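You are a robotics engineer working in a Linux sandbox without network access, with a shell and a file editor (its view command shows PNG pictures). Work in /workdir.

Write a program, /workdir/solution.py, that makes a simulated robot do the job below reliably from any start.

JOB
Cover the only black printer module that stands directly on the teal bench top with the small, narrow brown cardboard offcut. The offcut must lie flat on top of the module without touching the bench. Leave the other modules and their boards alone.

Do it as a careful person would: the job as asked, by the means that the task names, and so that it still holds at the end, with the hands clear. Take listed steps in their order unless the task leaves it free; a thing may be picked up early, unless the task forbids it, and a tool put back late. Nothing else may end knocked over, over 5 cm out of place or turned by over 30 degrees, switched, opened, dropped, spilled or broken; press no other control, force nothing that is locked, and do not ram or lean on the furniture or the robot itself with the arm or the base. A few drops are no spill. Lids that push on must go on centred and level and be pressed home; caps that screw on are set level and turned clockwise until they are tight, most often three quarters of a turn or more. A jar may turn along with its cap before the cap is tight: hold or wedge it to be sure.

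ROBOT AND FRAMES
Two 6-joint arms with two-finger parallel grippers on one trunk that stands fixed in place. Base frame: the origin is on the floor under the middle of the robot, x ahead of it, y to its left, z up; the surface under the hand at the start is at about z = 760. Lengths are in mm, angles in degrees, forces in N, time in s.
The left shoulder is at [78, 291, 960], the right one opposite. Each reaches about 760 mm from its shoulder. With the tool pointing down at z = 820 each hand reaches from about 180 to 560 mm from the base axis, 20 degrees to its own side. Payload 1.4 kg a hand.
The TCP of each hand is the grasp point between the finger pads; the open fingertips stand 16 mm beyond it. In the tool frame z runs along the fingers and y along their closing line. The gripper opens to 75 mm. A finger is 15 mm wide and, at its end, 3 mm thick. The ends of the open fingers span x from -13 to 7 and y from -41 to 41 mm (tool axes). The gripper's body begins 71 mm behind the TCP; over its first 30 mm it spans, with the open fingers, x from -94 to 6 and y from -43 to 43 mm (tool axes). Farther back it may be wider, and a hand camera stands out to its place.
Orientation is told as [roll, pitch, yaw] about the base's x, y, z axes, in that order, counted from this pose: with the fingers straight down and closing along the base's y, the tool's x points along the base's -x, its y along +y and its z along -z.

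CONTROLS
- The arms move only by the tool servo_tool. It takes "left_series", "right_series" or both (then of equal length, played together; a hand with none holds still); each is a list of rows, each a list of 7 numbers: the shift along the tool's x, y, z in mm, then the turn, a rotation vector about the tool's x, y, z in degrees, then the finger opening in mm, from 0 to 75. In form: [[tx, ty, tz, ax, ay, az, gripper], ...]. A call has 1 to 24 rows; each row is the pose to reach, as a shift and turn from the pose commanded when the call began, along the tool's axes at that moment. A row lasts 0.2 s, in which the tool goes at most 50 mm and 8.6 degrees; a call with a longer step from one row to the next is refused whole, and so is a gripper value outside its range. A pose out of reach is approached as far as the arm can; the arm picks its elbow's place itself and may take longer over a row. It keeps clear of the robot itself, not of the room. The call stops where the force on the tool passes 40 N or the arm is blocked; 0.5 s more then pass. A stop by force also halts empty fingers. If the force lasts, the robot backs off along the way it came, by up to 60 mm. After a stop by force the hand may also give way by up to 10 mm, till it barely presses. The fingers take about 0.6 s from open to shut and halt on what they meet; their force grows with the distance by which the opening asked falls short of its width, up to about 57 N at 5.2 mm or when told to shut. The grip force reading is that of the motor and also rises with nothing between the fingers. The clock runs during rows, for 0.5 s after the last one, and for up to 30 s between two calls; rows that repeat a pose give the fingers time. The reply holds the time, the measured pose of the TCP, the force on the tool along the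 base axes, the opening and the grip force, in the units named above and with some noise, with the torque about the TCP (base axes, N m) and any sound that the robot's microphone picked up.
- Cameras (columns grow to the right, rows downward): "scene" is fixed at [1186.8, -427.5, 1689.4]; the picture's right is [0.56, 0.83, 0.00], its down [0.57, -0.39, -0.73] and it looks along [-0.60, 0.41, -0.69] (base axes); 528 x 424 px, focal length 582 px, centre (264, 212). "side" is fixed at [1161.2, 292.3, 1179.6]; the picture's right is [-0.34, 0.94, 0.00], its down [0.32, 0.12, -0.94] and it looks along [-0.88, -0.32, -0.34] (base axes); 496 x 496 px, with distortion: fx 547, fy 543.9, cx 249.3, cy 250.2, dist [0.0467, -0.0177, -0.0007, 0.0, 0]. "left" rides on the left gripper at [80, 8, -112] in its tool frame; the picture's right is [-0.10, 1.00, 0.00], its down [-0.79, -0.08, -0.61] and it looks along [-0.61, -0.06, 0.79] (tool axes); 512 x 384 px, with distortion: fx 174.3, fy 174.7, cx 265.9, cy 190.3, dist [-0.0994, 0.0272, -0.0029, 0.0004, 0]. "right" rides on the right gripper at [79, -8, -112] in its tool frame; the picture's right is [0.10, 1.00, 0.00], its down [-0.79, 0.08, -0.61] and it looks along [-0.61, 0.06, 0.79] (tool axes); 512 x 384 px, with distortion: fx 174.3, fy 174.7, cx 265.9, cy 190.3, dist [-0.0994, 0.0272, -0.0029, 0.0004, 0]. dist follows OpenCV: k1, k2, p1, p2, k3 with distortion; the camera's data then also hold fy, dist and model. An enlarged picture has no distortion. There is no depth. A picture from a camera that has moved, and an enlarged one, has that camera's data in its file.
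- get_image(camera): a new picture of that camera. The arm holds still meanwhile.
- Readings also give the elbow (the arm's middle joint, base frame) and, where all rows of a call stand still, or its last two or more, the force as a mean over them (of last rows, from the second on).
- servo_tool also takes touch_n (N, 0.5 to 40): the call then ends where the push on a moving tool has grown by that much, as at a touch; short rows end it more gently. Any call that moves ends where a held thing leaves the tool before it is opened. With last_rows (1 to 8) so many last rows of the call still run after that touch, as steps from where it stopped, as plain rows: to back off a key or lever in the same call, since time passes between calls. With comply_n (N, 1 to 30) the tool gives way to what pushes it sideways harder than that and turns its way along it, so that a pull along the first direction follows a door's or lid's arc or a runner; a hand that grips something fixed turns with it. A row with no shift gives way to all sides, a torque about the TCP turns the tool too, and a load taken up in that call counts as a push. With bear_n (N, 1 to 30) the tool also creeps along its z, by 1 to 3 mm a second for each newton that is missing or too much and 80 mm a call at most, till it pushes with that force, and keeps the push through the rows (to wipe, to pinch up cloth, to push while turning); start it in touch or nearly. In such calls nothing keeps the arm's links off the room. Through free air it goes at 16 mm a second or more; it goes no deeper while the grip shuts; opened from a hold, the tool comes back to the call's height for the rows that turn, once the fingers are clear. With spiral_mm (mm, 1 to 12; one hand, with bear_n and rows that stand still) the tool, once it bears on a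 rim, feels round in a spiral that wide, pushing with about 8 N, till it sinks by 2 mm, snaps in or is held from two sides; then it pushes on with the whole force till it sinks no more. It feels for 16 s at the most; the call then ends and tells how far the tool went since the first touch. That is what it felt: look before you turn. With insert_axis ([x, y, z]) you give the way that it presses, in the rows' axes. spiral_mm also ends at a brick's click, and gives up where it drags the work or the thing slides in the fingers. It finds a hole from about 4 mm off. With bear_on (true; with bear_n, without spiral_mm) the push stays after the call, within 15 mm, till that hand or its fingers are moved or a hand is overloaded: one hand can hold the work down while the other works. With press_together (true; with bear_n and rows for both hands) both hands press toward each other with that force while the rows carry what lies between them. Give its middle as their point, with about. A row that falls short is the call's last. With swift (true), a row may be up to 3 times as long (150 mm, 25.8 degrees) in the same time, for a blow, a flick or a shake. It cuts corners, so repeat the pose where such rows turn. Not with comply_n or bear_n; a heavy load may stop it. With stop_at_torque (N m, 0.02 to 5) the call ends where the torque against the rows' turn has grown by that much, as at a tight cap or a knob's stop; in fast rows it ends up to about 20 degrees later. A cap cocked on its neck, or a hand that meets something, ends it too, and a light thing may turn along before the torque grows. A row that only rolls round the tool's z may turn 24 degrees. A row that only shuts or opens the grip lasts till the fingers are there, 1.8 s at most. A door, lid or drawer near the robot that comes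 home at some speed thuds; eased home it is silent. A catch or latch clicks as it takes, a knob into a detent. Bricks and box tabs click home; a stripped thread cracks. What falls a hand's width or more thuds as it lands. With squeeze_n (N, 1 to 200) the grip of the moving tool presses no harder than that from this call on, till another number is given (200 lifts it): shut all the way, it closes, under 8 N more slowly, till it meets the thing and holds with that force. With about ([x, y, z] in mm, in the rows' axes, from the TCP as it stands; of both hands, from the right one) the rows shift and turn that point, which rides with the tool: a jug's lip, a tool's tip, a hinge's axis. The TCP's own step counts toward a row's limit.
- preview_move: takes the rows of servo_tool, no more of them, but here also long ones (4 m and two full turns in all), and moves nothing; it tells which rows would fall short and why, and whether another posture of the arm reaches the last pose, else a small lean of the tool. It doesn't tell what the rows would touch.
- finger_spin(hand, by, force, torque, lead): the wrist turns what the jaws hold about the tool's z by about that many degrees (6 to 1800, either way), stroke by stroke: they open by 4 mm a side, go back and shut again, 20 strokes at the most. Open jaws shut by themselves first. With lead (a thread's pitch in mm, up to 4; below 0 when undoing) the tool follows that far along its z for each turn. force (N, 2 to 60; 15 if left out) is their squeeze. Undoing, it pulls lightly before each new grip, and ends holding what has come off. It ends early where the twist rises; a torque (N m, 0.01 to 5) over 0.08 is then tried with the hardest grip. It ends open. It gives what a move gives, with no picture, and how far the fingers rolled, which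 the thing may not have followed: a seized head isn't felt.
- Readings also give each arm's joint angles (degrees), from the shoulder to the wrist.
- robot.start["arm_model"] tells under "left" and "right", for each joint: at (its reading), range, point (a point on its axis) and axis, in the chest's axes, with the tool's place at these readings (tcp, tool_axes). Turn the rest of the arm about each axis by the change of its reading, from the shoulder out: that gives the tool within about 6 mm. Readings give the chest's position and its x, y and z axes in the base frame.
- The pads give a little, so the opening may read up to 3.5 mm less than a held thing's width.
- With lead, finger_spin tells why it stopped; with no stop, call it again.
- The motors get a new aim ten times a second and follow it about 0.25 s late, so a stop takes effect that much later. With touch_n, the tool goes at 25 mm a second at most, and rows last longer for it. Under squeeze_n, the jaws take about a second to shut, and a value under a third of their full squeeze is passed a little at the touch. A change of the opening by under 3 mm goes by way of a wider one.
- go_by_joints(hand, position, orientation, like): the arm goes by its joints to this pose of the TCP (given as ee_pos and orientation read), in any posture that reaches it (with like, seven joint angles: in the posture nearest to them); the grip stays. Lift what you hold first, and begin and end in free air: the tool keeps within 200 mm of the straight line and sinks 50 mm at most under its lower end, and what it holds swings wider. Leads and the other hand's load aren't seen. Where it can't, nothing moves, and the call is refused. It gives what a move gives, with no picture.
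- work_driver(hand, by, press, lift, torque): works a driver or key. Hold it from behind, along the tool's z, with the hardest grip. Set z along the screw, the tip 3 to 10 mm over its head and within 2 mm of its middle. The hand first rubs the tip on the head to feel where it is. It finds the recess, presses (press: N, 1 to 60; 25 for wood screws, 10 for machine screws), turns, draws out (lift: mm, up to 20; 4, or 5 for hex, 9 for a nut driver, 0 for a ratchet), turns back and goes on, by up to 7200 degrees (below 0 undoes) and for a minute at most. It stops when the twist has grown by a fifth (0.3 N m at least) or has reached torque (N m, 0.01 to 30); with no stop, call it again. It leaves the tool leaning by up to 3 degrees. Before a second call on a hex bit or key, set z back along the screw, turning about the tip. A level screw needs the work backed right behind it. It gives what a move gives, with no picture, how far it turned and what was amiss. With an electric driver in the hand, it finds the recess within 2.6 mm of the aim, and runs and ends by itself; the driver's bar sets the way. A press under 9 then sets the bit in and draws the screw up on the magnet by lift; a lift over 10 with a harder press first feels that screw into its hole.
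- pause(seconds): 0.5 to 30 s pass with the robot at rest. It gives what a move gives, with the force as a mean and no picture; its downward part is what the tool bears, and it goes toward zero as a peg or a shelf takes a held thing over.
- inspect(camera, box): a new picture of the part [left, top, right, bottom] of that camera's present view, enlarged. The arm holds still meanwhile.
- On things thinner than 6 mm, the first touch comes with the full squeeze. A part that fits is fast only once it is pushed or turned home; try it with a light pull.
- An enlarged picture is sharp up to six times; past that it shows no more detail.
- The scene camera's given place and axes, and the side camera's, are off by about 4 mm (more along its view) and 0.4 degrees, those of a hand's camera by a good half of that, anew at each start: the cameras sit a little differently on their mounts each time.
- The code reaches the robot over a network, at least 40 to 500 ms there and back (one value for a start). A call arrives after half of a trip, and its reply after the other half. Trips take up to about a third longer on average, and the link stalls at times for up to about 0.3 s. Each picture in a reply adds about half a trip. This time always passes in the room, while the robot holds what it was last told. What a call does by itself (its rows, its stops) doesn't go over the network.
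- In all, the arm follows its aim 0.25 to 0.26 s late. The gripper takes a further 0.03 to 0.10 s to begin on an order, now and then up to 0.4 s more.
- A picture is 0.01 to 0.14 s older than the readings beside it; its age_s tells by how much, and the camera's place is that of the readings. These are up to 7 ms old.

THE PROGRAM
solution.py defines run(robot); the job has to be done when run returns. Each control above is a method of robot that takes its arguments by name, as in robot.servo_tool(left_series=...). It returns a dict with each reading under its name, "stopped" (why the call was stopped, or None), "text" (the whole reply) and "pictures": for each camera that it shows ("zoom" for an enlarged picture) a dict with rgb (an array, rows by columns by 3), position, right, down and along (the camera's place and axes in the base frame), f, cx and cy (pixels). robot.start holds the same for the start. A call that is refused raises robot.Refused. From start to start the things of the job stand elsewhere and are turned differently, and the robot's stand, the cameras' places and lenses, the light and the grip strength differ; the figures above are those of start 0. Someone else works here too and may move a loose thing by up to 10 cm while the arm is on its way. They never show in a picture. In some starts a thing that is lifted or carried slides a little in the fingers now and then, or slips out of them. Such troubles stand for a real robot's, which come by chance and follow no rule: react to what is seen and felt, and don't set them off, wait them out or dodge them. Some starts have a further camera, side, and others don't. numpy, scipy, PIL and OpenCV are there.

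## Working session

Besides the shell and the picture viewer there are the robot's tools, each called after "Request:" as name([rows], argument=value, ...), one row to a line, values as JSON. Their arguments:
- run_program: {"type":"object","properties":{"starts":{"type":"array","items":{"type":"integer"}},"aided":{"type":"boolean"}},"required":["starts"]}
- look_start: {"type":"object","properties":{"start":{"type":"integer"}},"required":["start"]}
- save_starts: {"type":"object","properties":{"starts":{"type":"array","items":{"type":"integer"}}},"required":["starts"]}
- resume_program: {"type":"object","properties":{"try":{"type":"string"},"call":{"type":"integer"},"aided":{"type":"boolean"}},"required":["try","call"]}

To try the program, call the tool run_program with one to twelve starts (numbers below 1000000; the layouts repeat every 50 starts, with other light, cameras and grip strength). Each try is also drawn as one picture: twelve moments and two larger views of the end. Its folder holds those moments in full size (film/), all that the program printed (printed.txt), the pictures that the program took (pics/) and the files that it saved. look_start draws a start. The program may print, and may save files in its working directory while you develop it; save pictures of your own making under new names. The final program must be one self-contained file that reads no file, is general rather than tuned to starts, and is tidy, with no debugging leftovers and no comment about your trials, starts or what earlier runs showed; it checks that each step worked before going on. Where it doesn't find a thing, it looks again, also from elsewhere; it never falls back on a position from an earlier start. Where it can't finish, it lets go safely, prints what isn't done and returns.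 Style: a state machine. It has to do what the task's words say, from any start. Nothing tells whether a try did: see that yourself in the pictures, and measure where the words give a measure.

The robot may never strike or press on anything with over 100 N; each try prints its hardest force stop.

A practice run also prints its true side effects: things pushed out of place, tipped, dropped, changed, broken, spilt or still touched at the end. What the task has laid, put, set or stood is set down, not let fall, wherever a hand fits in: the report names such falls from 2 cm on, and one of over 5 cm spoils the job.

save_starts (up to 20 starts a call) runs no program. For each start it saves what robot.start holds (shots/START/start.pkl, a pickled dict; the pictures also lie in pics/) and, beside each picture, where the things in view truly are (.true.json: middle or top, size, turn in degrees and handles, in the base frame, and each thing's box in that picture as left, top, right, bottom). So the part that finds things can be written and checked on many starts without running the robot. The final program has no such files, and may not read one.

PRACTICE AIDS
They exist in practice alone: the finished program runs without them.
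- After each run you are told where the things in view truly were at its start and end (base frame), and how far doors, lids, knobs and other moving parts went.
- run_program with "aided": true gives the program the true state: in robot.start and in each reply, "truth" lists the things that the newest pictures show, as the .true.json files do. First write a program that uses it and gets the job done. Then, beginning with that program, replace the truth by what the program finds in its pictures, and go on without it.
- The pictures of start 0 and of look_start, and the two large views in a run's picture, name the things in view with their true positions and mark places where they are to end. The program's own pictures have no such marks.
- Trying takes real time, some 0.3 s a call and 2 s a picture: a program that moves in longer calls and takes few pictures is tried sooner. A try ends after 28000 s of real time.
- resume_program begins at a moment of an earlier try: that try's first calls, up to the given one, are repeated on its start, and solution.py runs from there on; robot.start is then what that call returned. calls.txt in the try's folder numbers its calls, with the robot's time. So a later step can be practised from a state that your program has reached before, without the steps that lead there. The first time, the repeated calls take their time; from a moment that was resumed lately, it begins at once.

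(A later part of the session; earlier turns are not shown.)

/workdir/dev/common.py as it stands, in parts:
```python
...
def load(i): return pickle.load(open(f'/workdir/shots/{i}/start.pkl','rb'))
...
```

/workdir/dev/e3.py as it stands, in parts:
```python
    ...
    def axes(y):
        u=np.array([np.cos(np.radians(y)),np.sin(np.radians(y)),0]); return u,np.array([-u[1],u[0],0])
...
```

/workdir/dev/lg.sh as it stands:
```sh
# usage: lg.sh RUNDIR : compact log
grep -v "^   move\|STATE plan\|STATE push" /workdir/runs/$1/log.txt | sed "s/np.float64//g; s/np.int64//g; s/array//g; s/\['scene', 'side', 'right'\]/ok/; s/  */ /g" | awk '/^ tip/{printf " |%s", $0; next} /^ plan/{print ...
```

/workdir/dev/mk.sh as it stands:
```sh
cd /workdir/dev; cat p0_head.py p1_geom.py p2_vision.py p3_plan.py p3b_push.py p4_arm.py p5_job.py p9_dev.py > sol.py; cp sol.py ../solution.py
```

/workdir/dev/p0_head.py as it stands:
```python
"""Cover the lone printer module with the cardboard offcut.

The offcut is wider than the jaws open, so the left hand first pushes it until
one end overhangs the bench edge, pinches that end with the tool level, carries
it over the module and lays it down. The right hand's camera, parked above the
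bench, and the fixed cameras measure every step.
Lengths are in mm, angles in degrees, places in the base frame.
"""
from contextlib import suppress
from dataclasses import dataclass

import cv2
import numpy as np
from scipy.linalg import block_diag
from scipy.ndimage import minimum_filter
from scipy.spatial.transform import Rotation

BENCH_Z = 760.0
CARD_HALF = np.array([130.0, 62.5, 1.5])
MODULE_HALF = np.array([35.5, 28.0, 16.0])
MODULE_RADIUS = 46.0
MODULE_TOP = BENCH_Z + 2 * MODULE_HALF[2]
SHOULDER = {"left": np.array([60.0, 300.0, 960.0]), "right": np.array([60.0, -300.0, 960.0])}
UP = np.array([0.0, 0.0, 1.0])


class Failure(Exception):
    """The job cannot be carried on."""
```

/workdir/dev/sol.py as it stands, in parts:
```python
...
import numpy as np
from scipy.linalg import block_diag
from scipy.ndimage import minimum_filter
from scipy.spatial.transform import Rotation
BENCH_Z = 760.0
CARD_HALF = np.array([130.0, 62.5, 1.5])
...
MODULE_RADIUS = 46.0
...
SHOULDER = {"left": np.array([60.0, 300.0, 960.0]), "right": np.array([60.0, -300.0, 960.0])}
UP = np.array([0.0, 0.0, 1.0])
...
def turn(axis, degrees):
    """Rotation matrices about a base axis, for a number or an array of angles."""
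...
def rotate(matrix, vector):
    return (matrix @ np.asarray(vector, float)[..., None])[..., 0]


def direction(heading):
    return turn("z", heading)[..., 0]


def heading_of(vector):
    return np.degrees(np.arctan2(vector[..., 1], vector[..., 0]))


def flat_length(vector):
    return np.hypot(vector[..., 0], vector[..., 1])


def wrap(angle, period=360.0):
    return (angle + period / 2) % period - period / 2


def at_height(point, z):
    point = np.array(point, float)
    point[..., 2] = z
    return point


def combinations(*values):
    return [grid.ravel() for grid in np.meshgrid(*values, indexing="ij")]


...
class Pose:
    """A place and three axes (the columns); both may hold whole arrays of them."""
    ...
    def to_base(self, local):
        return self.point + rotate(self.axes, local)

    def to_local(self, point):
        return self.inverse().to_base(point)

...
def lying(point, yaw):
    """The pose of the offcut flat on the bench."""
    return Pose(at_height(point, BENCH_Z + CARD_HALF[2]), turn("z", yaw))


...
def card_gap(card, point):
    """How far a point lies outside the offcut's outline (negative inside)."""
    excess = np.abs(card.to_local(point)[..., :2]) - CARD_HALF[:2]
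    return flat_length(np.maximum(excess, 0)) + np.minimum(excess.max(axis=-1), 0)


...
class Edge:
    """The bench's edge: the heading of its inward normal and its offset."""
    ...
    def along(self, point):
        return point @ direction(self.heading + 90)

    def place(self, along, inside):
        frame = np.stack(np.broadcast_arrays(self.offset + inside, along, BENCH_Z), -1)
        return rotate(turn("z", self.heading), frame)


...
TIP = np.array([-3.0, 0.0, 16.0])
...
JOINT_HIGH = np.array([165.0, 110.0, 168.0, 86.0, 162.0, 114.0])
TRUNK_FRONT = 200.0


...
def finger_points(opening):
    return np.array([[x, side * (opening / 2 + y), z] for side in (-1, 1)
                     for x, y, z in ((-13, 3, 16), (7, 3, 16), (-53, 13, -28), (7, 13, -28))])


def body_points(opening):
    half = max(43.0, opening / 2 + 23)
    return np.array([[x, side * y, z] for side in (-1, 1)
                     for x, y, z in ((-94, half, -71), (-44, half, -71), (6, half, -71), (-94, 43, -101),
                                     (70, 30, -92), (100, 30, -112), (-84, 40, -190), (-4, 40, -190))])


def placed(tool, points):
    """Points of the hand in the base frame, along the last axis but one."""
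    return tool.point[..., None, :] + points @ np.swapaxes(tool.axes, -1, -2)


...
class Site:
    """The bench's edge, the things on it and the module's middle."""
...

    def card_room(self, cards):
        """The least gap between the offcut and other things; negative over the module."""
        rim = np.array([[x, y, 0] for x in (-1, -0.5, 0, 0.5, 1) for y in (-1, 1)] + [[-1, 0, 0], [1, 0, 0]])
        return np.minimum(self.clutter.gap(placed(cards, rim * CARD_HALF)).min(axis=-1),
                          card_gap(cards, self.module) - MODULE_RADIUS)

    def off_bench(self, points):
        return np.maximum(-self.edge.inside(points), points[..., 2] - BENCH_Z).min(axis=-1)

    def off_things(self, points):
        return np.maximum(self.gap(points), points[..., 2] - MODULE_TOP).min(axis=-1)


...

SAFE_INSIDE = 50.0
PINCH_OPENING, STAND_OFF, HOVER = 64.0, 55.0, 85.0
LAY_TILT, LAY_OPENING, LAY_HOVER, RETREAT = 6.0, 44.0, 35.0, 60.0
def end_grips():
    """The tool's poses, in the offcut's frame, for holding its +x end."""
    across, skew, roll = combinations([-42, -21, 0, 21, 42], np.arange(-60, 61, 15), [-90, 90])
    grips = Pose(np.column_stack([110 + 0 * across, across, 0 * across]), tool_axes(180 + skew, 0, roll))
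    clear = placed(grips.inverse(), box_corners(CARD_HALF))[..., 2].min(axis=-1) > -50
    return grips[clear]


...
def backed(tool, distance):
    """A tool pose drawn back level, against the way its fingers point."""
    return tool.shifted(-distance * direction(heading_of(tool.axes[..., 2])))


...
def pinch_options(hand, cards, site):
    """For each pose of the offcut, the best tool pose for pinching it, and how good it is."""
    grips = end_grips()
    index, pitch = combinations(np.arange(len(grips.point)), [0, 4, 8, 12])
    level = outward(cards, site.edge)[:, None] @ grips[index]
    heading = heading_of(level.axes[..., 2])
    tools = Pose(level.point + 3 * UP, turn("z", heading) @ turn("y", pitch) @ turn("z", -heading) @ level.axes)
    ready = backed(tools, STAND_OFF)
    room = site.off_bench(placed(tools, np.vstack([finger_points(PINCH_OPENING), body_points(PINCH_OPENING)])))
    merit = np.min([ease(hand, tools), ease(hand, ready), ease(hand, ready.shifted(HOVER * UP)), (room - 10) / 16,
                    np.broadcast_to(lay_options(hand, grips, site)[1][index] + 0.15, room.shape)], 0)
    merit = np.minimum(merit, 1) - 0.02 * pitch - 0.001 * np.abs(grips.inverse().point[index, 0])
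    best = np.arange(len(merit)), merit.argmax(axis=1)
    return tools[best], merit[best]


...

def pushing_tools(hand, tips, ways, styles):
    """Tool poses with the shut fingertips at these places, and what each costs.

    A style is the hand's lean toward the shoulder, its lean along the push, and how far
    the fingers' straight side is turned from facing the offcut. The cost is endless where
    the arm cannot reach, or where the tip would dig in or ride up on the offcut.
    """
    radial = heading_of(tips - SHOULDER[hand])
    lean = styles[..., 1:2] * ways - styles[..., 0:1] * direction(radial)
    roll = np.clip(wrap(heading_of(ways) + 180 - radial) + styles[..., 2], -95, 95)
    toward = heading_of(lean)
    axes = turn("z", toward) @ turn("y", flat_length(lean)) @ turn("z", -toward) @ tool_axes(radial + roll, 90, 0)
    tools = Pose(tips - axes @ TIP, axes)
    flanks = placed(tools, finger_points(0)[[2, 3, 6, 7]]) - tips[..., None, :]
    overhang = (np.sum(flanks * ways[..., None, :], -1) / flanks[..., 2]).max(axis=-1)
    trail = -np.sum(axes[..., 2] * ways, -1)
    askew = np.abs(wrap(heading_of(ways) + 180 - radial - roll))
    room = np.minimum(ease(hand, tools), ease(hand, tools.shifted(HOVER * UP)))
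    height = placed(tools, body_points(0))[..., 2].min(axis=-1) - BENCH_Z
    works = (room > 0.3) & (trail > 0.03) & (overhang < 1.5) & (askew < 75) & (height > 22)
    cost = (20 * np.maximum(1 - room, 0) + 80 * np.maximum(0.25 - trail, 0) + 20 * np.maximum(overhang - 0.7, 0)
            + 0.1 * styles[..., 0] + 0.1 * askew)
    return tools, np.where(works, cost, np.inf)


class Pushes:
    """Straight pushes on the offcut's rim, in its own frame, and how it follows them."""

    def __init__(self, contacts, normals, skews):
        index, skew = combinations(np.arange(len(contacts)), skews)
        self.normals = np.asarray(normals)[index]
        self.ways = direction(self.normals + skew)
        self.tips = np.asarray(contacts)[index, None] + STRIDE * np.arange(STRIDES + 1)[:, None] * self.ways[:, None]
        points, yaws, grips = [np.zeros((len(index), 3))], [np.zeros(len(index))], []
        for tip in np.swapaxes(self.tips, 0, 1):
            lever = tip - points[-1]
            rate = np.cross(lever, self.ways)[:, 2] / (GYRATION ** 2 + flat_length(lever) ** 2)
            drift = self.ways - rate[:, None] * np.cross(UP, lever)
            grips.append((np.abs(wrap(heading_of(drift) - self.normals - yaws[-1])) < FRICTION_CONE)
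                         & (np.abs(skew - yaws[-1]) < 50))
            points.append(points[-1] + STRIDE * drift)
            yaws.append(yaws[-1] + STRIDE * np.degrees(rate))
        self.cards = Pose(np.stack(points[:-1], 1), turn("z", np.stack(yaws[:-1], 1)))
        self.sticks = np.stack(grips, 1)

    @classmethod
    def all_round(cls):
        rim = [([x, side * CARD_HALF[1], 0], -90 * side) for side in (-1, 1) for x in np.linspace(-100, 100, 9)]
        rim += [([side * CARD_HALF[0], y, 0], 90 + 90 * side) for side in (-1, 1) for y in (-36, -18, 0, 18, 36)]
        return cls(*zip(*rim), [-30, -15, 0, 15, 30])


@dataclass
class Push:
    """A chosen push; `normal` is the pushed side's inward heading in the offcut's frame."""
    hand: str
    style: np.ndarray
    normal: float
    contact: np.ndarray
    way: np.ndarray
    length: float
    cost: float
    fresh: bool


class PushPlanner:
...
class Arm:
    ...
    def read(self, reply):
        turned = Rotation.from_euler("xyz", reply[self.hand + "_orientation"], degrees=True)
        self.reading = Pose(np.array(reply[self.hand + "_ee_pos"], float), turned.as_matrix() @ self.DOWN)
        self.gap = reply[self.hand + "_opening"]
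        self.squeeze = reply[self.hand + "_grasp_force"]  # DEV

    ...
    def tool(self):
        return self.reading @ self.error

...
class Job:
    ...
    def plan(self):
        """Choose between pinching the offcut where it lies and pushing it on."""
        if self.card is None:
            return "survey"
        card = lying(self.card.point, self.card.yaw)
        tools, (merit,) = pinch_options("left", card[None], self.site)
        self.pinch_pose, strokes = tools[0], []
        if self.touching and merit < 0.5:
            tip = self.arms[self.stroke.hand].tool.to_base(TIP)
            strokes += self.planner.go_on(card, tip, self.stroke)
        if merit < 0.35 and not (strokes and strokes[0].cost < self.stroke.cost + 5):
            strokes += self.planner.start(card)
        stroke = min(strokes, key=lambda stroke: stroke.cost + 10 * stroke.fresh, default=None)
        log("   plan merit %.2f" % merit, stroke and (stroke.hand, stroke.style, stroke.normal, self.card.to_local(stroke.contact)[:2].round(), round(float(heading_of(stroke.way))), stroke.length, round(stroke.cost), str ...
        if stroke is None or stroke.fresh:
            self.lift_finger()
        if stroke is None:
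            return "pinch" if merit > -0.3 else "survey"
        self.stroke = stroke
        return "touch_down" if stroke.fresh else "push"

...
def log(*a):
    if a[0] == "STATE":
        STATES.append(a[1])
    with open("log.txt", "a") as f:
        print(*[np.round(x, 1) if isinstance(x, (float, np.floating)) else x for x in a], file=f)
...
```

```bash
cd /workdir/dev
cp p3b_push.py bak/p3b_v018.py; python3 - <<'E'
s=open('p3b_push.py').read()
a=s.index("def pushing_tools"); b=s.index("class Pushes:")
head='''

# ----------------------------------------------------------------- pushing

STRIDE, STRIDES, START_GAP = 10.0, 30, 26.0
GYRATION, FRICTION_ANGLE = 105.0, 8.0
FINGER_STYLES = np.column_stack(combinations([0, 15, 30, 42], [0, 10, 20, 30], [-40, 0, 40]))
CONTACT_COST = {"left": 40.0, "right": 140.0}
LENGTH_COST, HOPELESS = 0.2, 1000.0


'''
tail='''class Pushes:
    """Straight pushes on the offcut's rim, in its own frame, and how it follows them.

    The bench's friction is taken as an ellipsoid of forces and torques; the fingertip
    slides along the rim wherever sticking would take more friction than it has.
    """

    def __init__(self, contacts, normals, skews):
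        index, skew = combinations(np.arange(len(contacts)), skews)
        self.normals = np.asarray(normals)[index]
        self.ways = direction(self.normals + skew)
        self.lengths = STRIDE * np.arange(STRIDES + 1)
        self.tips = np.asarray(contacts)[index, None] + self.lengths[:, None] * self.ways[:, None]
        points, yaws = np.zeros(self.tips.shape), np.zeros(self.tips.shape[:2])
        for k in range(STRIDES):
            swing = np.cross(UP, self.tips[:, k] - points[:, k]) / GYRATION
            normal = self.normals + yaws[:, k]
            sticking = self.ways - swing * (dot(swing, self.ways) / (1 + dot(swing, swing)))[:, None]
            force = direction(normal + np.clip(wrap(heading_of(sticking) - normal), -FRICTION_ANGLE, FRICTION_ANGLE))
            spin = dot(swing, force)
            give = np.maximum(dot(force + swing * spin[:, None], direction(normal)), 0.3)
            step = STRIDE * dot(self.ways, direction(normal)) / give
            points[:, k + 1] = points[:, k] + step[:, None] * force
            yaws[:, k + 1] = yaws[:, k] + np.degrees(step * spin / GYRATION)
        self.cards = Pose(points, turn("z", yaws))
        side = direction(self.normals + 90)[:, None]
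        to_corner = np.abs(side) @ CARD_HALF - np.abs(dot(self.cards.to_local(self.tips), side))
        on_rim = (to_corner >= np.minimum(to_corner[:, :1], 16)) & (np.abs(skew[:, None] - yaws) < 45)
        self.on_rim = np.logical_and.accumulate(on_rim, axis=1)

    @classmethod
    def all_round(cls):
        rim = [([x, side * CARD_HALF[1], 0], -90 * side) for side in (-1, 1) for x in np.linspace(-104, 104, 9)]
        rim += [([side * CARD_HALF[0], y, 0], 90 + 90 * side) for side in (-1, 1) for y in np.linspace(-40, 40, 5)]
        return cls(*zip(*rim), [-30, -15, 0, 15, 30])


@dataclass
class Push:
    """A chosen push; `normal` is the pushed side's inward heading in the offcut's frame."""
    hand: str
    style: np.ndarray
    normal: float
    contact: np.ndarray
    way: np.ndarray
    length: float
    cost: float
    fresh: bool


def pinch_cost(merit):
    cost = 120 * np.maximum(0.7 - merit, 0) + 400 * np.maximum(0.35 - merit, 0)
    return np.where(merit > -0.3, cost, HOPELESS)


class PushPlanner:
    """Chooses pushes that bring the offcut to a place where the left hand can pinch it.

    What is left to do from each pose of the offcut is tabled by value iteration, over a grid
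    of its yaw and its place along and inside the bench's edge. The table is blurred at each
    round, so that plans keep away from poses where a small error would be fatal.
    """
    CELL, YAW_STEP, PAD, ROUNDS = 15.0, 7.5, 26, 7

    def __init__(self, site):
        self.site, self.pushes = site, Pushes.all_round()
        alongs = site.edge.along(SHOULDER["left"]) + self.CELL * np.arange(-20, 44)
        self.places = site.edge.place(alongs[:, None], self.CELL * np.arange(38))
        self.yaws = np.arange(0, 180, self.YAW_STEP)
        pinching = np.array([self.pinch_costs(yaw) for yaw in self.yaws])
        danger = np.float32([site.danger(lying(self.places, yaw)) for yaw in self.yaws])
        effort = self.efforts()
        moves = [self.moves(yaw, danger, effort) for yaw in self.yaws]
        self.left_to_do = self.expected(pinching)
        for _ in range(self.ROUNDS):
            pushing = [(cost + self.seen_from_cells(self.left_to_do, ends.yaw, ends.point, HOPELESS)).min(axis=0)
                       for ends, cost in moves]
            self.left_to_do = self.expected(np.minimum(pinching, pushing))

    def pinch_costs(self, yaw):
        costs = np.full(self.places.shape[:2], HOPELESS)
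        radius = flat_length(self.places - SHOULDER["left"])
        inside = self.site.edge.inside(self.places)
        near = (inside > 10) & (inside < 100) & (radius > 380)
        merit = pinch_options("left", lying(self.places[near], np.full(near.sum(), yaw)), self.site)[1]
        costs[near] = pinch_cost(merit) + 0.1 * np.maximum(radius[near] - 580, 0)
        return costs

    def expected(self, costs):
        blurred = gaussian_filter(np.minimum(costs, HOPELESS), 0.5, mode=("wrap", "nearest", "nearest"))
        return np.float32(blurred + 3 * np.maximum(60 - self.site.edge.inside(self.places), 0))

    def efforts(self):
        """For each heading and cell: the cost of the best hand and style for pushing there."""
        headings, radii = np.arange(0, 360, self.YAW_STEP), np.arange(0, 1000, 20)
        efforts = []
        for hand, shoulder in SHOULDER.items():
            tips = at_height(shoulder + radii[:, None, None, None] * direction(0), BENCH_Z)
            table = pushing_tools(hand, tips, direction(headings)[:, None], FINGER_STYLES)[1].min(axis=-1)
            offset = self.places - shoulder
            row = np.minimum(np.searchsorted(radii, flat_length(offset)), len(radii) - 1)
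            column = np.round((headings[:, None, None] - heading_of(offset)) / self.YAW_STEP).astype(int)
            efforts.append(table[row, column % len(headings)] + CONTACT_COST[hand])
        return np.float32(np.where(self.site.tip_fits(self.places), np.min(efforts, axis=0), np.inf))

    def seen_from_cells(self, table, angles, shifts, beyond):
        """For each angle and shift: that layer of a table, as read that far from every cell."""
        padded = np.pad(table, [(0, 0), (self.PAD, self.PAD), (self.PAD, self.PAD)], constant_values=beyond)
        layer, row, column = np.round(self.cell_of(angles, self.places[0, 0] + shifts)).astype(int)
        windows = sliding_window_view(padded, table.shape[1:], axis=(1, 2))
        return windows[layer % len(table), row + self.PAD, column + self.PAD]

    def cell_of(self, angles, points):
        edge = self.site.edge
        return np.array(np.broadcast_arrays(angles / self.YAW_STEP, edge.along(points - self.places[0, 0]) / self.CELL,
                                            edge.inside(points) / self.CELL))

    def moves(self, yaw, danger, effort):
        """Pushes on an offcut of this yaw: where it ends, and what that costs from every cell."""
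        pushes, card = self.pushes, Pose(np.zeros(3), turn("z", yaw))
        some = np.s_[::2, [0, 2, 4, 7, 10, 14, 18, 23, 29]]
        cards, ways = card @ pushes.cards[some], card.to_base(pushes.ways[some[0], None])
        lengths = pushes.lengths[some[1]]
        tips = card.to_base(pushes.tips[some]) - START_GAP * ways * (lengths == 0)[:, None]
        valid = pushes.on_rim[some] & (lengths > 0)
        danger = self.seen_from_cells(danger, cards.yaw, cards.point * valid[..., None], np.inf)
        effort = self.seen_from_cells(effort, heading_of(ways), tips, np.inf)
        effort[danger > danger[:, :1] + 2] = np.inf
        cost = np.maximum.accumulate(effort, axis=1) + np.float32(LENGTH_COST * lengths)[:, None, None]
        return cards[valid], np.uint16(np.minimum(cost[valid], HOPELESS))

    def cost_left(self, cards):
        table = np.concatenate([self.left_to_do, self.left_to_do[:1]])
        return map_coordinates(table, self.cell_of(cards.yaw % 180, cards.point), order=1, cval=HOPELESS)

    def best_of(self, card, pushes, hand, styles, fresh):
        """The best of these pushes for one hand, as a list that is empty if none will do."""
        cards, ways = card @ pushes.cards, rotate(card.axes, pushes.ways)
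        contacts = at_height(card.to_base(pushes.tips), BENCH_Z)
        tips = contacts - fresh * START_GAP * ways[:, None] * (pushes.lengths == 0)[:, None]
        danger = self.site.danger(cards)
        allowed = pushes.on_rim & (danger <= danger[:, :1] + 0.5) & self.site.tip_fits(tips)
        allowed = np.logical_and.accumulate(allowed, axis=1)
        effort = np.full(allowed.shape + (len(styles),), np.inf)
        for index in np.nonzero(allowed[:, 1])[0]:
            tools, cost = pushing_tools(hand, tips[index, allowed[index], None], ways[index], styles)
            clear = self.site.off_things(placed(tools, hand_points(0))) > 10
            effort[index, allowed[index]] = np.maximum.accumulate(np.where(clear, cost, np.inf))
        total = effort.min(axis=-1) + LENGTH_COST * pushes.lengths + fresh * CONTACT_COST[hand] + self.cost_left(cards)
        total[:, :1 + fresh] = np.inf
        index, stride = np.unravel_index(total.argmin(), total.shape)
        if total[index, stride] > 0.9 * HOPELESS:
            return []
        return [Push(hand, styles[effort[index, stride].argmin()], pushes.normals[index], contacts[index, 0],
                     ways[index], pushes.lengths[stride], total[index, stride], fresh)]

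    def start(self, card):
        """The best push of each hand from a new contact."""
        return [push for hand in SHOULDER for push in self.best_of(card, self.pushes, hand, FINGER_STYLES, True)]

    def go_on(self, card, tip, push):
        """The best way to carry on from where the fingertip is, if it is still at the rim."""
        inward, side = direction(push.normal), direction(push.normal + 90)
        local = at_height(card.to_local(tip), 0)
        gap = -local @ inward - np.abs(inward) @ CARD_HALF
        if not -18 < gap < 45 or abs(local @ side) > np.abs(side) @ CARD_HALF - 10:
            return []
        last = wrap(heading_of(push.way) - card.yaw - push.normal)
        pushes = Pushes([local + gap * inward], [push.normal], last + np.arange(-30, 31, 5))
        return self.best_of(card, pushes, push.hand, push.style[None], False)
'''
mid=s[a:b].replace("np.sum(flanks * ways[..., None, :], -1)","dot(flanks, ways[..., None, :])").replace("-np.sum(axes[..., 2] * ways, -1)","-dot(axes[..., 2], ways)")
open('p3b_push.py','w').write(head+mid+tail)

s=open('p0_head.py').read()
s=s.replace("from scipy.linalg","from numpy.lib.stride_tricks import sliding_window_view\nfrom scipy.linalg").replace("import minimum_filter","import gaussian_filter, map_coordinates")
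open('p0_head.py','w').write(s)
s=open('p1_geom.py').read()
s=s.replace("def flat_length(","def dot(first, second):\n    return np.sum(first * second, axis=-1)\n\n\ndef flat_length(")
open('p1_geom.py','w').write(s)
s=open('p3_plan.py').read()
a=s.index("    def card_room("); b=s.index("    def off_bench(")
s=s[:a]+'''    def tip_fits(self, tips):
        return (self.edge.inside(tips) > 20) & (self.gap(tips) > 15)

    def danger(self, cards):
        """By how much the offcut is too near to falling off the bench or to other things."""
        rim = np.array([[x, y, 0] for x in (-1, -0.5, 0, 0.5, 1) for y in (-1, 1)] + [[-1, 0, 0], [1, 0, 0]])
        room = np.minimum(self.clutter.gap(placed(cards, rim * CARD_HALF)).min(axis=-1),
                          card_gap(cards, self.module) - MODULE_RADIUS)
        return np.maximum(SAFE_INSIDE - self.edge.inside(cards.point), 0) + np.maximum(15 - room, 0)

'''+s[b:]
s=s.replace("SAFE_INSIDE = 50.0\n","").replace("TRUNK_FRONT = 200.0","TRUNK_FRONT = 200.0\nSAFE_INSIDE = 42.0")
s=s.replace('''def placed(tool, points):''','''def hand_points(opening):
    return np.vstack([finger_points(opening), body_points(opening)])


def placed(tool, points):''')
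s=s.replace("np.vstack([finger_points(PINCH_OPENING), body_points(PINCH_OPENING)])","hand_points(PINCH_OPENING)")
open('p3_plan.py','w').write(s)
s=open('p5_job.py').read()
a=s.index("        self.pinch_pose, strokes = tools[0], []"); b=s.index('        log("   plan merit')
s=s[:a]+'''        self.pinch_pose, cost, strokes = tools[0], pinch_cost(merit), []
        if self.touching:
            tip = self.arms[self.stroke.hand].tool.to_base(TIP)
            strokes += self.planner.go_on(card, tip, self.stroke)
        if cost > CONTACT_COST["left"] and not (strokes and strokes[0].cost < self.stroke.cost - 5):
            strokes += self.planner.start(card)
        stroke = min((stroke for stroke in strokes if stroke.cost < cost), key=lambda stroke: stroke.cost, default=None)
'''+s[b:]
s=s.replace('return "pinch" if merit > -0.3 else "survey"','return "pinch" if cost < HOPELESS else "survey"')
open('p5_job.py','w').write(s)
E
sh mk.sh; cat > t10.py <<'E'
# offline closed-loop push simulation with noise: t10.py KINDS "range" [verbose]
exec(open('sol.py').read().split('# DEV hooks')[0])
import pickle,time,sys,resource
from multiprocessing import Pool
np.set_printoptions(precision=1,suppress=True,linewidth=250)
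L=pickle.load(open('layouts.pkl','rb'))
class NoClutter:
    def gap(s,p): return np.full(p.shape[:-1],500.)
def sim(card,tip,way,d,nrm,c,phi):
    for _ in range(int(d/2)):
        tip=tip+2*way; n=direction(card.yaw+nrm); loc=at_height(card.to_local(tip),0)
        pen=loc@direction(nrm)+np.abs(direction(nrm))@CARD_HALF
        if pen<=0 or abs(loc@direction(nrm+90))>np.abs(direction(nrm+90))@CARD_HALF+3: continue
        q=np.cross(UP,at_height(tip-card.point,0))/c; st=way-q*(q@way)/(1+q@q)
        f=direction(card.yaw+nrm+np.clip(wrap(heading_of(st)-card.yaw-nrm),-phi,phi)); w=q@f; k=pen/((f+q*w)@n)
        card=lying(card.point+k*f,card.yaw+np.degrees(k*w/c))
    return card,tip
def trial(site,P,card,r):
    st=lambda c:'(%d,%d,%d)'%(site.edge.along(c.point),site.edge.inside(c.point),wrap(c.yaw-135,180))
    s=st(card); push=None; low=site.edge.inside(card.point); T=0; n=0
    for n in range(90):
        seen=lying(card.point+r.normal(0,.7,3),card.yaw+r.normal(0,.3))
        m=pinch_options('left',seen[None],site)[1][0]; cost=pinch_cost(m); o=[]
        if push: o+=P.go_on(seen,tip+err,push)
        if cost>40 and not (o and o[0].cost<push.cost-5): o+=P.start(seen)
        new=min((x for x in o if x.cost<cost),key=lambda x:x.cost,default=None)
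        if push and (new is None or new.fresh): card,_=sim(card,tip,push.way,r.uniform(0,9),push.normal,c,phi)
        push=new
        if push is None: break
        if push.fresh:
            err=at_height(r.normal(0,4,3),0); tip=push.contact-START_GAP*push.way-err; c=r.uniform(92,125); phi=r.uniform(3,14); T+=1
            s+=' %s%s'%(st(card) if len(sys.argv)>3 else '',push.hand[0])
        gap=max(card_gap(seen,tip+err)-6,0)+10*push.fresh
        way=direction(heading_of(push.way)+r.normal(0,3))
        card,tip=sim(card,tip,way,min(push.length,45)+gap-(8 if push.fresh else r.normal(0,2)),push.normal,c,phi); s+='.'
        low=min(low,site.edge.inside(card.point))
    m=pinch_options('left',card[None],site)[1][0]; low=min(low,site.edge.inside(card.point))
    return ('FAIL' if m<-.3 or low<8 else 'weak' if m<0.1 else 'ok'),T,n,'%s %s m%.2f low%d'%(s,st(card),m,low)
def one(i):
    r=np.random.default_rng(i); p,yaw,mod,off=L[i%30]; site=Site(Edge(-45,off),NoClutter(),mod); t=time.process_time(); P=PushPlanner(site); t=time.process_time()-t
    out=[]
    for kind in sys.argv[1].split(','):
        if kind=='start': card=lying(p,yaw)
        if kind=='spin': card=lying(p,r.uniform(0,180))
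        if kind=='hard': card=lying(site.edge.place(r.uniform(330,600),r.uniform(55,75)),135+r.uniform(55,125))
        if kind=='edge': card=lying(site.edge.place(r.uniform(450,760),r.uniform(15,50)),135+r.uniform(-90,90))
        if kind=='mod': card=lying(mod+np.append(r.uniform(-110,110,2),0),r.uniform(0,180))
        if kind=='way':
            h=r.uniform(heading_of(mod-SHOULDER['left']),0); card=lying(SHOULDER['left']+direction(h)*r.uniform(600,820),h+r.uniform(-40,40))
        if kind=='shift':
            while True:
                card=lying(p+direction(r.uniform(0,360))*r.uniform(50,100),yaw+r.uniform(-30,30))
                if site.edge.inside(card.point)>45: break
        out.append((kind,i,*trial(site,P,card,r)))
    return out,t,resource.getrusage(0).ru_maxrss//1024
if __name__=='__main__':
  al=[]
  with Pool(2) as pool:
    for out,t,mem in pool.imap(one,eval(sys.argv[2])):
        for o in out:
            al.append(o)
            if len(sys.argv)>3 or o[2]!='ok' or o[3]>4: print(*o,flush=True)
  print('t',round(t,1),'MB',mem)
  for k in dict.fromkeys(o[0] for o in al):
    a=[o for o in al if o[0]==k]; print(k,len(a),{v:sum(o[2]==v for o in a) for v in ('ok','weak','FAIL')},'T %.1f steps %.1f'%(np.mean([o[3] for o in a]),np.mean([o[4] for o in a])))
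E
time OMP_NUM_THREADS=1 python3 t10.py start "[25,29,20,14,8,24]" v
```

```text
start 25 ok 1 5 (361,80,20) (361,80,20)l..... (557,57,7) m0.69 low57
start 29 ok 2 6 (395,61,-67) (395,61,-67)l... (436,112,-44)l... (510,60,-46) m0.33 low60
start 20 ok 2 5 (499,68,-72) (499,68,-72)l... (532,114,-59)l.. (587,71,-45) m0.68 low68
start 14 ok 2 11 (341,52,73) (341,52,73)l........ (617,117,55)l... (703,58,34) m0.83 low52
start 8 ok 2 11 (344,54,-87) (344,54,-87)l......... (682,104,63)l.. (704,64,45) m0.82 low54
start 24 ok 2 7 (528,73,-79) (528,73,-79)l..... (729,83,77)l.. (744,51,56) m0.74 low51
t 12.9 MB 202
start 6 {'ok': 6, 'weak': 0, 'FAIL': 0} T 1.8 steps 7.5
real	1m9.685s
user	1m12.494s
sys	0m59.670s
```

```bash
cd /workdir/dev; export OMP_NUM_THREADS=1 MALLOC_TRIM_THRESHOLD_=2000000000 MALLOC_MMAP_THRESHOLD_=2000000000; time python3 t10.py start,spin,hard,hard,shift "range(30)" | cut -c1-200
```

```text
t 8.5 MB 195
start 30 {'ok': 30, 'weak': 0, 'FAIL': 0} T 1.4 steps 5.3
spin 30 {'ok': 30, 'weak': 0, 'FAIL': 0} T 1.4 steps 4.9
hard 60 {'ok': 60, 'weak': 0, 'FAIL': 0} T 2.1 steps 6.9
shift 30 {'ok': 30, 'weak': 0, 'FAIL': 0} T 1.3 steps 5.6
real	5m1.954s
user	9m45.565s
sys	0m1.704s
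```

```bash
cd /workdir/dev; export OMP_NUM_THREADS=1 MALLOC_TRIM_THRESHOLD_=2000000000 MALLOC_MMAP_THRESHOLD_=2000000000; time python3 t10.py edge,mod,way "range(30)" | cut -c1-170
```

```text
edge 0 ok 6 19 (647,24,-82) l.. l... l.. l.... l....... l. (761,46,67) m0.52 low24
way 1 FAIL 0 0 (807,241,66) (807,241,66) m-3.02 low241
edge 2 weak 0 0 (531,25,56) (531,25,56) m-0.28 low25
mod 3 FAIL 0 0 (374,418,38) (374,418,38) m-3.02 low418
edge 4 weak 1 2 (742,32,85) l.. (768,32,83) m-0.25 low32
mod 4 ok 5 21 (387,393,-44) l.. r... l.... r...... l...... (648,66,-42) m0.77 low66
way 4 FAIL 0 0 (407,398,31) (407,398,31) m-3.02 low398
mod 7 FAIL 0 0 (494,416,-50) (494,416,-50) m-3.04 low416
mod 9 FAIL 0 0 (361,462,-56) (361,462,-56) m-3.03 low462
way 9 FAIL 0 0 (795,208,29) (795,208,29) m-2.98 low208
way 10 FAIL 0 0 (819,282,38) (819,282,38) m-3.02 low282
mod 14 FAIL 28 89 (412,344,-31) l... l... r... l..... l........ r.... l... l... l.... l... r...... l.. l.. l.. l... r.... l.. l.... r.... l.... l.. r... l... l.. r... l..
mod 17 FAIL 0 0 (244,498,-89) (244,498,-89) m-4.17 low498
way 17 FAIL 12 68 (302,366,12) l.................. l.... r... l...... r.. l........ r... l.......... r.. l...... l.... l.. (436,410,-28) m-3.02 low332
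mod 18 FAIL 2 5 (322,414,67) l... r.. (364,438,59) m-3.02 low414
edge 20 FAIL 0 0 (536,31,-68) (536,31,-68) m-0.94 low31
way 21 FAIL 0 0 (639,305,36) (639,305,36) m-3.02 low305
mod 22 FAIL 3 8 (256,356,44) l.. l... l... (259,387,50) m-3.02 low356
edge 23 FAIL 0 0 (665,37,-66) (665,37,-66) m-3.52 low37
way 24 FAIL 0 0 (773,292,12) (773,292,12) m-3.02 low292
mod 25 FAIL 0 0 (164,484,85) (164,484,85) m-4.40 low484
edge 26 ok 6 16 (602,23,-77) l.. l... l.... l.. l... l.. (670,55,43) m0.80 low23
way 26 FAIL 0 0 (650,338,27) (650,338,27) m-3.02 low338
edge 27 FAIL 0 0 (666,25,-68) (666,25,-68) m-2.09 low25
mod 28 FAIL 0 0 (547,399,6) (547,399,6) m-3.02 low399
way 29 FAIL 0 0 (553,272,33) (553,272,33) m-3.02 low272
t 8.4 MB 194
edge 30 {'ok': 25, 'weak': 2, 'FAIL': 3} T 1.0 steps 3.1
mod 30 {'ok': 21, 'weak': 0, 'FAIL': 9} T 3.0 steps 14.3
way 30 {'ok': 21, 'weak': 0, 'FAIL': 9} T 1.8 steps 8.5
real	5m0.838s
user	9m22.708s
sys	0m10.114s
```

Request:
run_program(starts=[25,29,70], aided=true)

```text
start 25: the program ran to its end; ended at 135 s after 114 calls; force stops 0; side effects: none; picture: runs/019_start25/film.png
truly, at the start (base frame, mm): cardboard offcut middle [448.0, 63.0, 761.0], turned -25.0 degrees; printer module middle [542.0, -275.0, 776.0], turned -75.0 degrees; small module board middle [552.0, -273.0, 761.0], turned -75.0 degrees; screwdriver cord middle [332.0, -527.0, 766.0]
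truly, at the end (base frame, mm): cardboard offcut middle [528.0, -282.0, 793.0], turned -47.0 degrees; printer module middle [542.0, -275.0, 776.0], turned -75.0 degrees; screwdriver cord middle [332.0, -527.0, 766.0]; small module board middle [552.0, -273.0, 761.0], turned -75.0 degrees
truly, parts that move: start lever turns from 0 (shut) to 5 (open) degrees: -0 at the start, -0 to -0 on the way, -0 at the end; screwdriver bit turns from 0 (shut) to 360 (open) degrees: 0 at the start, 0 to 0 on the way, 0 at the end
The offcut lies flat on the module.
ST.....PCLV

start 29: the program ran to its end; ended at 220 s after 177 calls; force stops 0; side effects: none; picture: runs/019_start29/film.png
truly, at the start (base frame, mm): cardboard offcut middle [424.0, 135.0, 761.0], turned 68.0 degrees; printer module middle [623.0, 32.0, 776.0], turned -52.0 degrees; small module board middle [631.0, 39.0, 761.0], turned -52.0 degrees; screwdriver cord middle [367.0, -420.0, 766.0]
truly, at the end (base frame, mm): cardboard offcut middle [613.0, 28.0, 793.0], turned 73.0 degrees; printer module middle [623.0, 32.0, 776.0], turned -52.0 degrees; screwdriver cord middle [367.0, -420.0, 766.0]; supply switch middle [184.0, -548.0, 819.0], turned to 11.0 degrees (shut -11.0, open 11.0); screwdriver speed dial middle [207.0, -588.0, 824.0], turned to 50.0 degrees (shut -50.0, open 50.0)
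truly, parts that move: supply switch turns from -11 (shut) to 11 (open) degrees: 11 at the start, 11 to 11 on the way, 11 at the end; screwdriver speed dial turns from -50 (shut) to 50 (open) degrees: 50 at the start, 50 to 50 on the way, 50 at the end
The offcut lies flat on the module.
STT....T....T.PCLV

start 70: the program ran to its end; ended at 236 s after 203 calls; force stops 0; side effects: none; picture: runs/019_start70/film.png
truly, at the start (base frame, mm): cardboard offcut middle [526.0, 181.0, 761.0], turned -117.0 degrees; printer module middle [534.0, -187.0, 776.0], turned -94.0 degrees; small module board middle [544.0, -188.0, 761.0], turned -94.0 degrees; screwdriver cord middle [367.0, -491.0, 766.0]
truly, at the end (base frame, mm): cardboard offcut middle [522.0, -184.0, 793.0], turned -114.0 degrees; printer module middle [534.0, -187.0, 776.0], turned -94.0 degrees; screwdriver cord middle [367.0, -491.0, 766.0]
The offcut lies flat on the module.
ST..T.T.PST..PCLV
```

```bash
cd /workdir/dev; cp sol.py bak/v019.py; cat > lg2.sh <<'E'
sh lg.sh $1 300 | sed 's/ plan merit/m/; s/\[.scene., .side.\]/scsi/; s/\[.scene., .right.\]/scri/; s/ card \[[^]]*\]//; s/\[ */[/g; s/(//g; s/)//g' | cut -c1-${2:-150}
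E
sh lg2.sh 019_start70 | head -52; sh lg2.sh 019_start29 | head -36; grep -B1 -A12 "STATE pinch" ../runs/019_start70/log.txt | grep move | head -14 | cut -c1-230
```

```text
STATE survey
 None err [1.6 2.6 0.5] -0.5 0 ['scene', 'side', 'right']
 module [521.6 -182.1 776. ] err [-4. -2.2] edge -44.8, 184, 61 {'right': [-6. , 4.1, -3. , 3.2, -0.1, -2.1], 'left': [-1.1, -0.8, -3.4, 0.2, 4.6, 2.2
STATE touch_down
 502, 61, -72 err [1.6 2.2 0.5] -0.4 0 ok
 register True [0.9 1.8 -9.2 -1.2 2.7 1.5]
 502, 61, -72 err [1.7 2. 0.5] -0.5 0 ok
 down [1.6 1.2 -0.5]
 478, 67, -72 err [1.2 2.4 0.5] 0.3 0 ok | tip [135.7 -5.5 0.7] |m -1.17 [15, 10, 0], 180, [130., -5.], -147, 50.0, 117, False
 436, 78, -69 err [0.3 2.9 0.5] -0.5 0 ok | tip [133.3 3.1 0.8] |m -1.44 [30, 30, -40], 0, [-130., -40.], 36, 70.0, 109, True
STATE touch_down
 430, 79, -68 err [0.6 3.4 0.5] 0.3 0 scsi
 register True [-0.9 14.8 -15.3 5.9 3.8 0.9]
 430, 79, -68 err [0.5 3.2 0.5] 0.3 0 scsi
 down [4.6 -4.1 1.3]
 459, 67, -63 err [1.4 2.8 0.5] -0.0 0 ok | tip [-140.9 -50.4 -1.1] |m -0.23 [30, 30, -40], 0, [-130., -40.], 42, 50.0, 111, True
STATE touch_down
 463, 64, -62 err [1. 2.2 0.5] -0.4 0 scsi
 register True [-1.8 12.9 -14.9 4.8 3.9 1.3]
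 462, 64, -62 err [1. 2.2 0.5] -0.4 0 scsi
 down [3.9 -3.9 1.6]
 489, 49, -57 err [1.9 1.7 0.5] 0.2 0 ok | tip [-140.5 -55.1 -1.1] |m 0.30 None
STATE pinch
 491, 47, -56 err [2. 2.4 0.5] -0.2 0 ok
 register True [14.3 -4.3 -5.6 -3.6 4.4 2.2]
 464, 48, -60 err [-12.1 -22.3 -22.5] -1.1 27 ['scene']
STATE survey
 491, 45, -57 err [2.6 3.2 0.5] 0.1 0 ['scene', 'side', 'right']
 module [522.1 -182.1 776. ] err [-4.1 -1.7] edge -44.8, 184, 45 {'right': [-8.2, 4.1, -2.8, 3.2, -0.3, -2.3], 'left': [-0.2, -0.4, -3.4, 0.1, 4.5, 2.
STATE touch_down
 491, 45, -57 err [2.7 3.2 0.5] 0.1 0 ok
 register True [-0.3 14. -3.5 4.2 2.9 1.5]
 492, 45, -57 err [2.8 3.3 0.5] 0.1 0 ok
 down [1.2 -0.8 0.1]
 496, 47, -57 err [3.1 2.7 0.5] 0.4 0 ok | tip [-77. 69.4 -2.7] |m 0.26 [15, 30, -40], -90, [-77., 62.], 28, 30.0, 48, False
 518, 55, -54 err [2.6 2.9 0.5] -0.5 0 ok | tip [-73. 69. -2.7] |m 0.39 None
STATE pinch
 518, 55, -53 err [2.7 3. 0.5] -0.5 0 ok
 register True [14.9 -3.6 -4.5 -4. 4.6 2. ]
 518, 55, -53 err [2.7 3. 0.5] -0.5 0 ok
 13.1 515, 53, -54 err [2.4 3.2 0.4] -0.0 13 ok
 grip [111.9 39.8 4.9] tilt 13.1 [-3.1 -0.8 -5.6 0.4 0.6 0.2]
STATE carry
 module [522.7 -182.2 776. ] err [-4. -1.1] edge None {'right': [-8.3, 3.7, -1.6, 3.1, -0.2, -2.4], 'left': [16.4, -6.8, 6.1, -4. , 4.6, 2. ]}
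 10.8 256, 322, -69 err [1.4 2.2 0.7] -0.4 11 ok
 grip [100. 38.2 16.3] tilt 10.8 [3.2 13.5 -18.1 3.6 -0.7 0.6]
 bare [0.0, 0.0, 0.0]
STATE lay
 lay 35.0 [-16.7 -6.4 -16.4 -1.6 -5.1 -0. ]
 5.2 241, 318, -69 err [1.6 1.9 -0.1] -0.3 5 ok
 grip [99. 37.6 17.3] tilt 5.2 [-0.4 1.3 -1.1 0.1 -0.1 -0.2]

STATE survey
 None err [1. -1.7 0.5] -0.4 0 ['scene', 'side', 'right']
 module [614.1 24.6 776. ] err [0.3 -1.1] edge -45.0, 137, 69 {'right': [0.2, -3.3, -1.6, 0.4, -2.4, 2.7], 'left': [-0. , 0.8, -1.2, 1.5, 1.5, -0.8]} 
STATE touch_down
 394, 69, -67 err [0.5 -1.8 0.5] -0.5 0 ok
 register True [4.9 3.3 -3.2 0.6 -0.1 -0.9]
 371, 113, -68 err [-0.5 0.5 0.5] 0.2 0 ok |m -2.58 [15, 20, 0], 0, [-130., 0.], 52, 160.0, 174, True
STATE touch_down
 371, 113, -68 err [-0.7 0.4 0.5] 0.2 0 scsi
 register True [5.3 8.6 -5.5 2. -0. -0.6]
 371, 113, -68 err [-0.8 0.5 0.5] 0.2 0 ok
 down [-0.3 -1.1 3.3]
 401, 104, -67 err [-1.1 -0.3 0.5] -0.6 0 ok | tip [-134.7 -11. 2. ] |m -2.69 [15, 20, 0], 0, [-130., -11.], 47, 150.0, 115, False
 441, 88, -65 err [-1.1 -0.7 0.5] -0.7 0 ok | tip [-132.6 -18.7 1.1] |m -1.70 [15, 20, 0], 0, [-130., -19.], 42, 100.0, 110, False
 475, 72, -61 err [-0.5 -1.5 0.5] -0.5 0 scsi | tip [-130.8 -29.9 -0.1] |m -0.59 [15, 20, 0], 0, [-130., -30.], 42, 70.0, 118, False
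 501, 56, -57 err [-0.5 -1.4 0.5] -0.2 0 ok | tip [-129.8 -40.9 -0.9] |m -0.36 [15, 30, -40], -90, [-104., 62.], 18, 50.0, 121, True
STATE touch_down
 501, 56, -57 err [-0.6 -1.2 0.5] -0.2 0 ok
 register True [3.5 2.3 -2. 0.3 0.3 -1.1]
 501, 56, -57 err [-0.6 -1.2 0.5] -0.2 0 ok
 down [0.9 -0.2 1.6]
 505, 58, -57 err [0.4 -1.5 0.5] 0.1 0 ok | tip [-100.3 66.2 -1.1] |m -0.32 [15, 30, -40], -90, [-100., 62.], 18, 50.0, 76, False
 549, 81, -51 err [0. -1.7 0.5] 0.2 0 scsi | tip [-90.9 64.5 -1.1] |m -0.19 [15, 30, -40], -90, [-91., 63.], 38, 20.0, 75, False
 552, 82, -50 err [0.3 -1. 0.5] -0.3 0 ok | tip [-88.8 63.2 -0.1] |m -0.24 [15, 30, -40], -90, [-89., 62.], 38, 20.0, 75, False
 574, 88, -48 err [-0.1 -1.5 0.5] 0.1 0 ok | tip [-82.2 63.3 0.1] |m -0.50 [30, 30, -40], 0, [-130., -40.], 57, 50.0, 71, True
STATE touch_down
 574, 88, -48 err [-0. -1.4 0.5] 0.1 0 ok
 register True [2.3 4.2 -4.2 1.3 0.5 -0.2]
 574, 88, -48 err [-0. -1.3 0.5] 0.1 0 ok
 down [-1.1 -0.6 5.1]
 595, 73, -43 err [-0. -1.5 -0.5] 0.1 0 ok | tip [-133.2 -45.7 4.2] |m 0.69 None
STATE pinch
 596, 72, -43 err [-0.2 -1.9 0.5] -0.5 0 ok
 register True [3.7 -5.9 -8. -0.5 1.1 -0.2]
 596, 72, -43 err [-0.1 -2. 0.5] -0.5 0 ok
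   move left 101.5 [523.8  18.7 899.7] lag [ -1.3   0.7 -10.3   0.3   1.   -0.2] F [-0.1, 0.8, -2.3] j [ 26.8  44.9  63.7  51.6  61.2 -92. ] o 0.0 40.8  
   move left 104.9 [469.1 330.1 850.9] lag [-1.8 -1.2  1.4 -0.1  0.2  0. ] F [-1.8, -1.5, 2.9] j [-28.4  42.  128.  -47.7  23.1  60. ] o 64.2 0.0  
   move left 108.7 [459.1 335.8 771.5] lag [ 0.8 -1.   2.8  0.2  0.3  0.3] F [-1.2, -0.8, 3.4] j [-29.9  58.7 123.7 -58.6  20.9  52.1] o 64.2 0.1  
   move left 111.2 [459.2 335.9 771.5] lag [ 0.9 -0.9  2.8  0.3  0.3  0.3] F [-1.5, -1.4, 3.2] j [-29.9  58.6 123.7 -58.6  20.9  52.1] o 64.2 0.2  
   move left 113.5 [413.7 375.7 763.4] lag [-0.6 -1.9 -5.3  0.   0.9  0.2] F [0.3, 2.4, -2.9] j [-39.5  56.  123.2 -32.4  14.1  28.6] o 64.2 0.1  
   move left 115.8 [413.5 376.5 903.3] lag [-0.8 -1.1 -6.7 -0.1  1.2  0.3] F [1.5, -0.7, -3.7] j [-39.6  26.9 126.5  -6.   14.1  28.4] o 64.2 0.0  
   move left 118.3 [ 338.8  254.3 1131.9] lag [ 0.7  0.   0.9 -0.2 -0.5  0.6] F [-0.5, 0.4, -0.8] j [  1.8 -11.8  83.9  74.1  70.4 -26.7] o 75.0 0.1  
   move left 175.7 [444.2 121.  901.8] lag [-1.2  0.1 -8.2 -0.2  1.2 -0.1] F [3.6, -0.9, -1.0] j [ 21.4  40.4  67.   78.4  66.5 -96.2] o 0.0 40.9  
   move left 179.1 [465.9 347.8 851.9] lag [-0.5 -0.4  2.4  0.3 -0.1  0.1] F [-1.7, -1.7, 1.2] j [-30.9  41.5 129.4 -49.7  23.9  60.7] o 64.2 0.0  
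   move left 183.0 [452.5 351.1 768.3] lag [ 0.5 -1.1  1.7  0.1  0.7  0.3] F [-1.1, -0.4, 3.0] j [-32.5  59.4 125.2 -61.9  21.3  53.6] o 64.2 0.1  
   move left 185.7 [492.7 319.2 770.4] lag [-1.2  0.3  3.9 -0.1 -0.1 -0.2] F [-1.5, -0.2, 0.6] j [-25.1  62.6 120.2 -69.9  27.1  62.8] o 64.2 0.2  
   move left 186.8 [494.9 318.  766.9] lag [-0.7  0.3  3.  -0.  -0.5 -0.2] F [-2.5, -0.6, 2.4] j [-24.7  63.2 119.9 -70.2  28.   63.1] o 64.2 0.0  
   move left 196.1 [497.4 318.2 771.5] lag [ 1.8  0.5  7.6  0.3 -2.  -0.7] F [0.9, -0.8, 0.8] j [-24.6  63.1 119.4 -71.4  27.5  63.4] o 7.9 6.8  
   move left 197.7 [497.4 318.2 771.6] lag [ 1.8  0.5  7.7  0.3 -2.  -0.7] F [-0.7, -0.1, 2.4] j [-24.6  63.1 119.5 -71.3  27.5  63.4] o 7.9 7.0  
```

```bash
cd /workdir/dev; python3 - <<'E'
exec(open('sol.py').read())
g=end_grips(); I=Pose(np.zeros(3),np.eye(3))
fp=finger_points(64); fp=np.vstack([fp,(fp[[0,1,4,5]]+fp[[2,3,6,7]])/2,body_points(64)[:3]])
for k in range(len(g.point)):
    if g.axes[k,2,1]>0 and g.point[k,1] in(-42,0,42,21,-21):
        print(g.point[k,1],round(float(wrap(heading_of(g.axes[k,:,2])-180))),[round(float(card_gap(I,placed(backed(g[k],d),fp)).min())) for d in (55,65,75,85)],end=' | ')
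E
grep -h "grip \[" ../runs/01[5-9]*/log.txt | head -0; for f in ../runs/01[5-9]*/log.txt; do grep -m1 "grip \[" $f; done | awk -F'[][]' '{print $2}' | awk '{printf "%d ", ($1>0?$2:-$2)}'
```

```text
-42 -60 [13, 22, 32, 42] | -42 -45 [12, 21, 31, 41] | -42 -30 [11, 21, 31, 41] | -42 -15 [16, 26, 35, 45] | -42 0 [19, 29, 39, 49] | -42 15 [14, 24, 34, 43] | -21 -60 [-4, 4, 14, 23] | -21 -45 [3, 10, 18, 27] | -21 -30 [10, 19, 28, 36] | -21 -15 [16, 26, 35, 45] | -21 0 [19, 29, 39, 49] | -21 15 [14, 24, 34, 43] | 0 -30 [10, 19, 28, 36] | 0 -15 [16, 26, 35, 45] | 0 0 [19, 29, 39, 49] | 0 15 [14, 24, 34, 43] | 0 30 [7, 16, 25, 33] | 21 -15 [16, 26, 35, 45] | 21 0 [19, 29, 39, 49] | 21 15 [14, 24, 34, 43] | 21 30 [7, 16, 25, 34] | 21 45 [-2, 6, 16, 26] | 21 60 [-1, 7, 16, 25] | 42 -15 [16, 26, 35, 45] | 42 0 [19, 29, 39, 49] | 42 15 [14, 24, 34, 44] | 42 30 [13, 22, 32, 42] | 42 45 [13, 22, 31, 41] | 42 60 [11, 21, 31, 41] | 39 -33 -36 -44 -38 -33 -35 42 -40 19 -43 4 -8 40 -42 26 40 40 39 -30 -37 40 45 40 41 -19 18 43 -32 -33 -14 -41 39 39 
```

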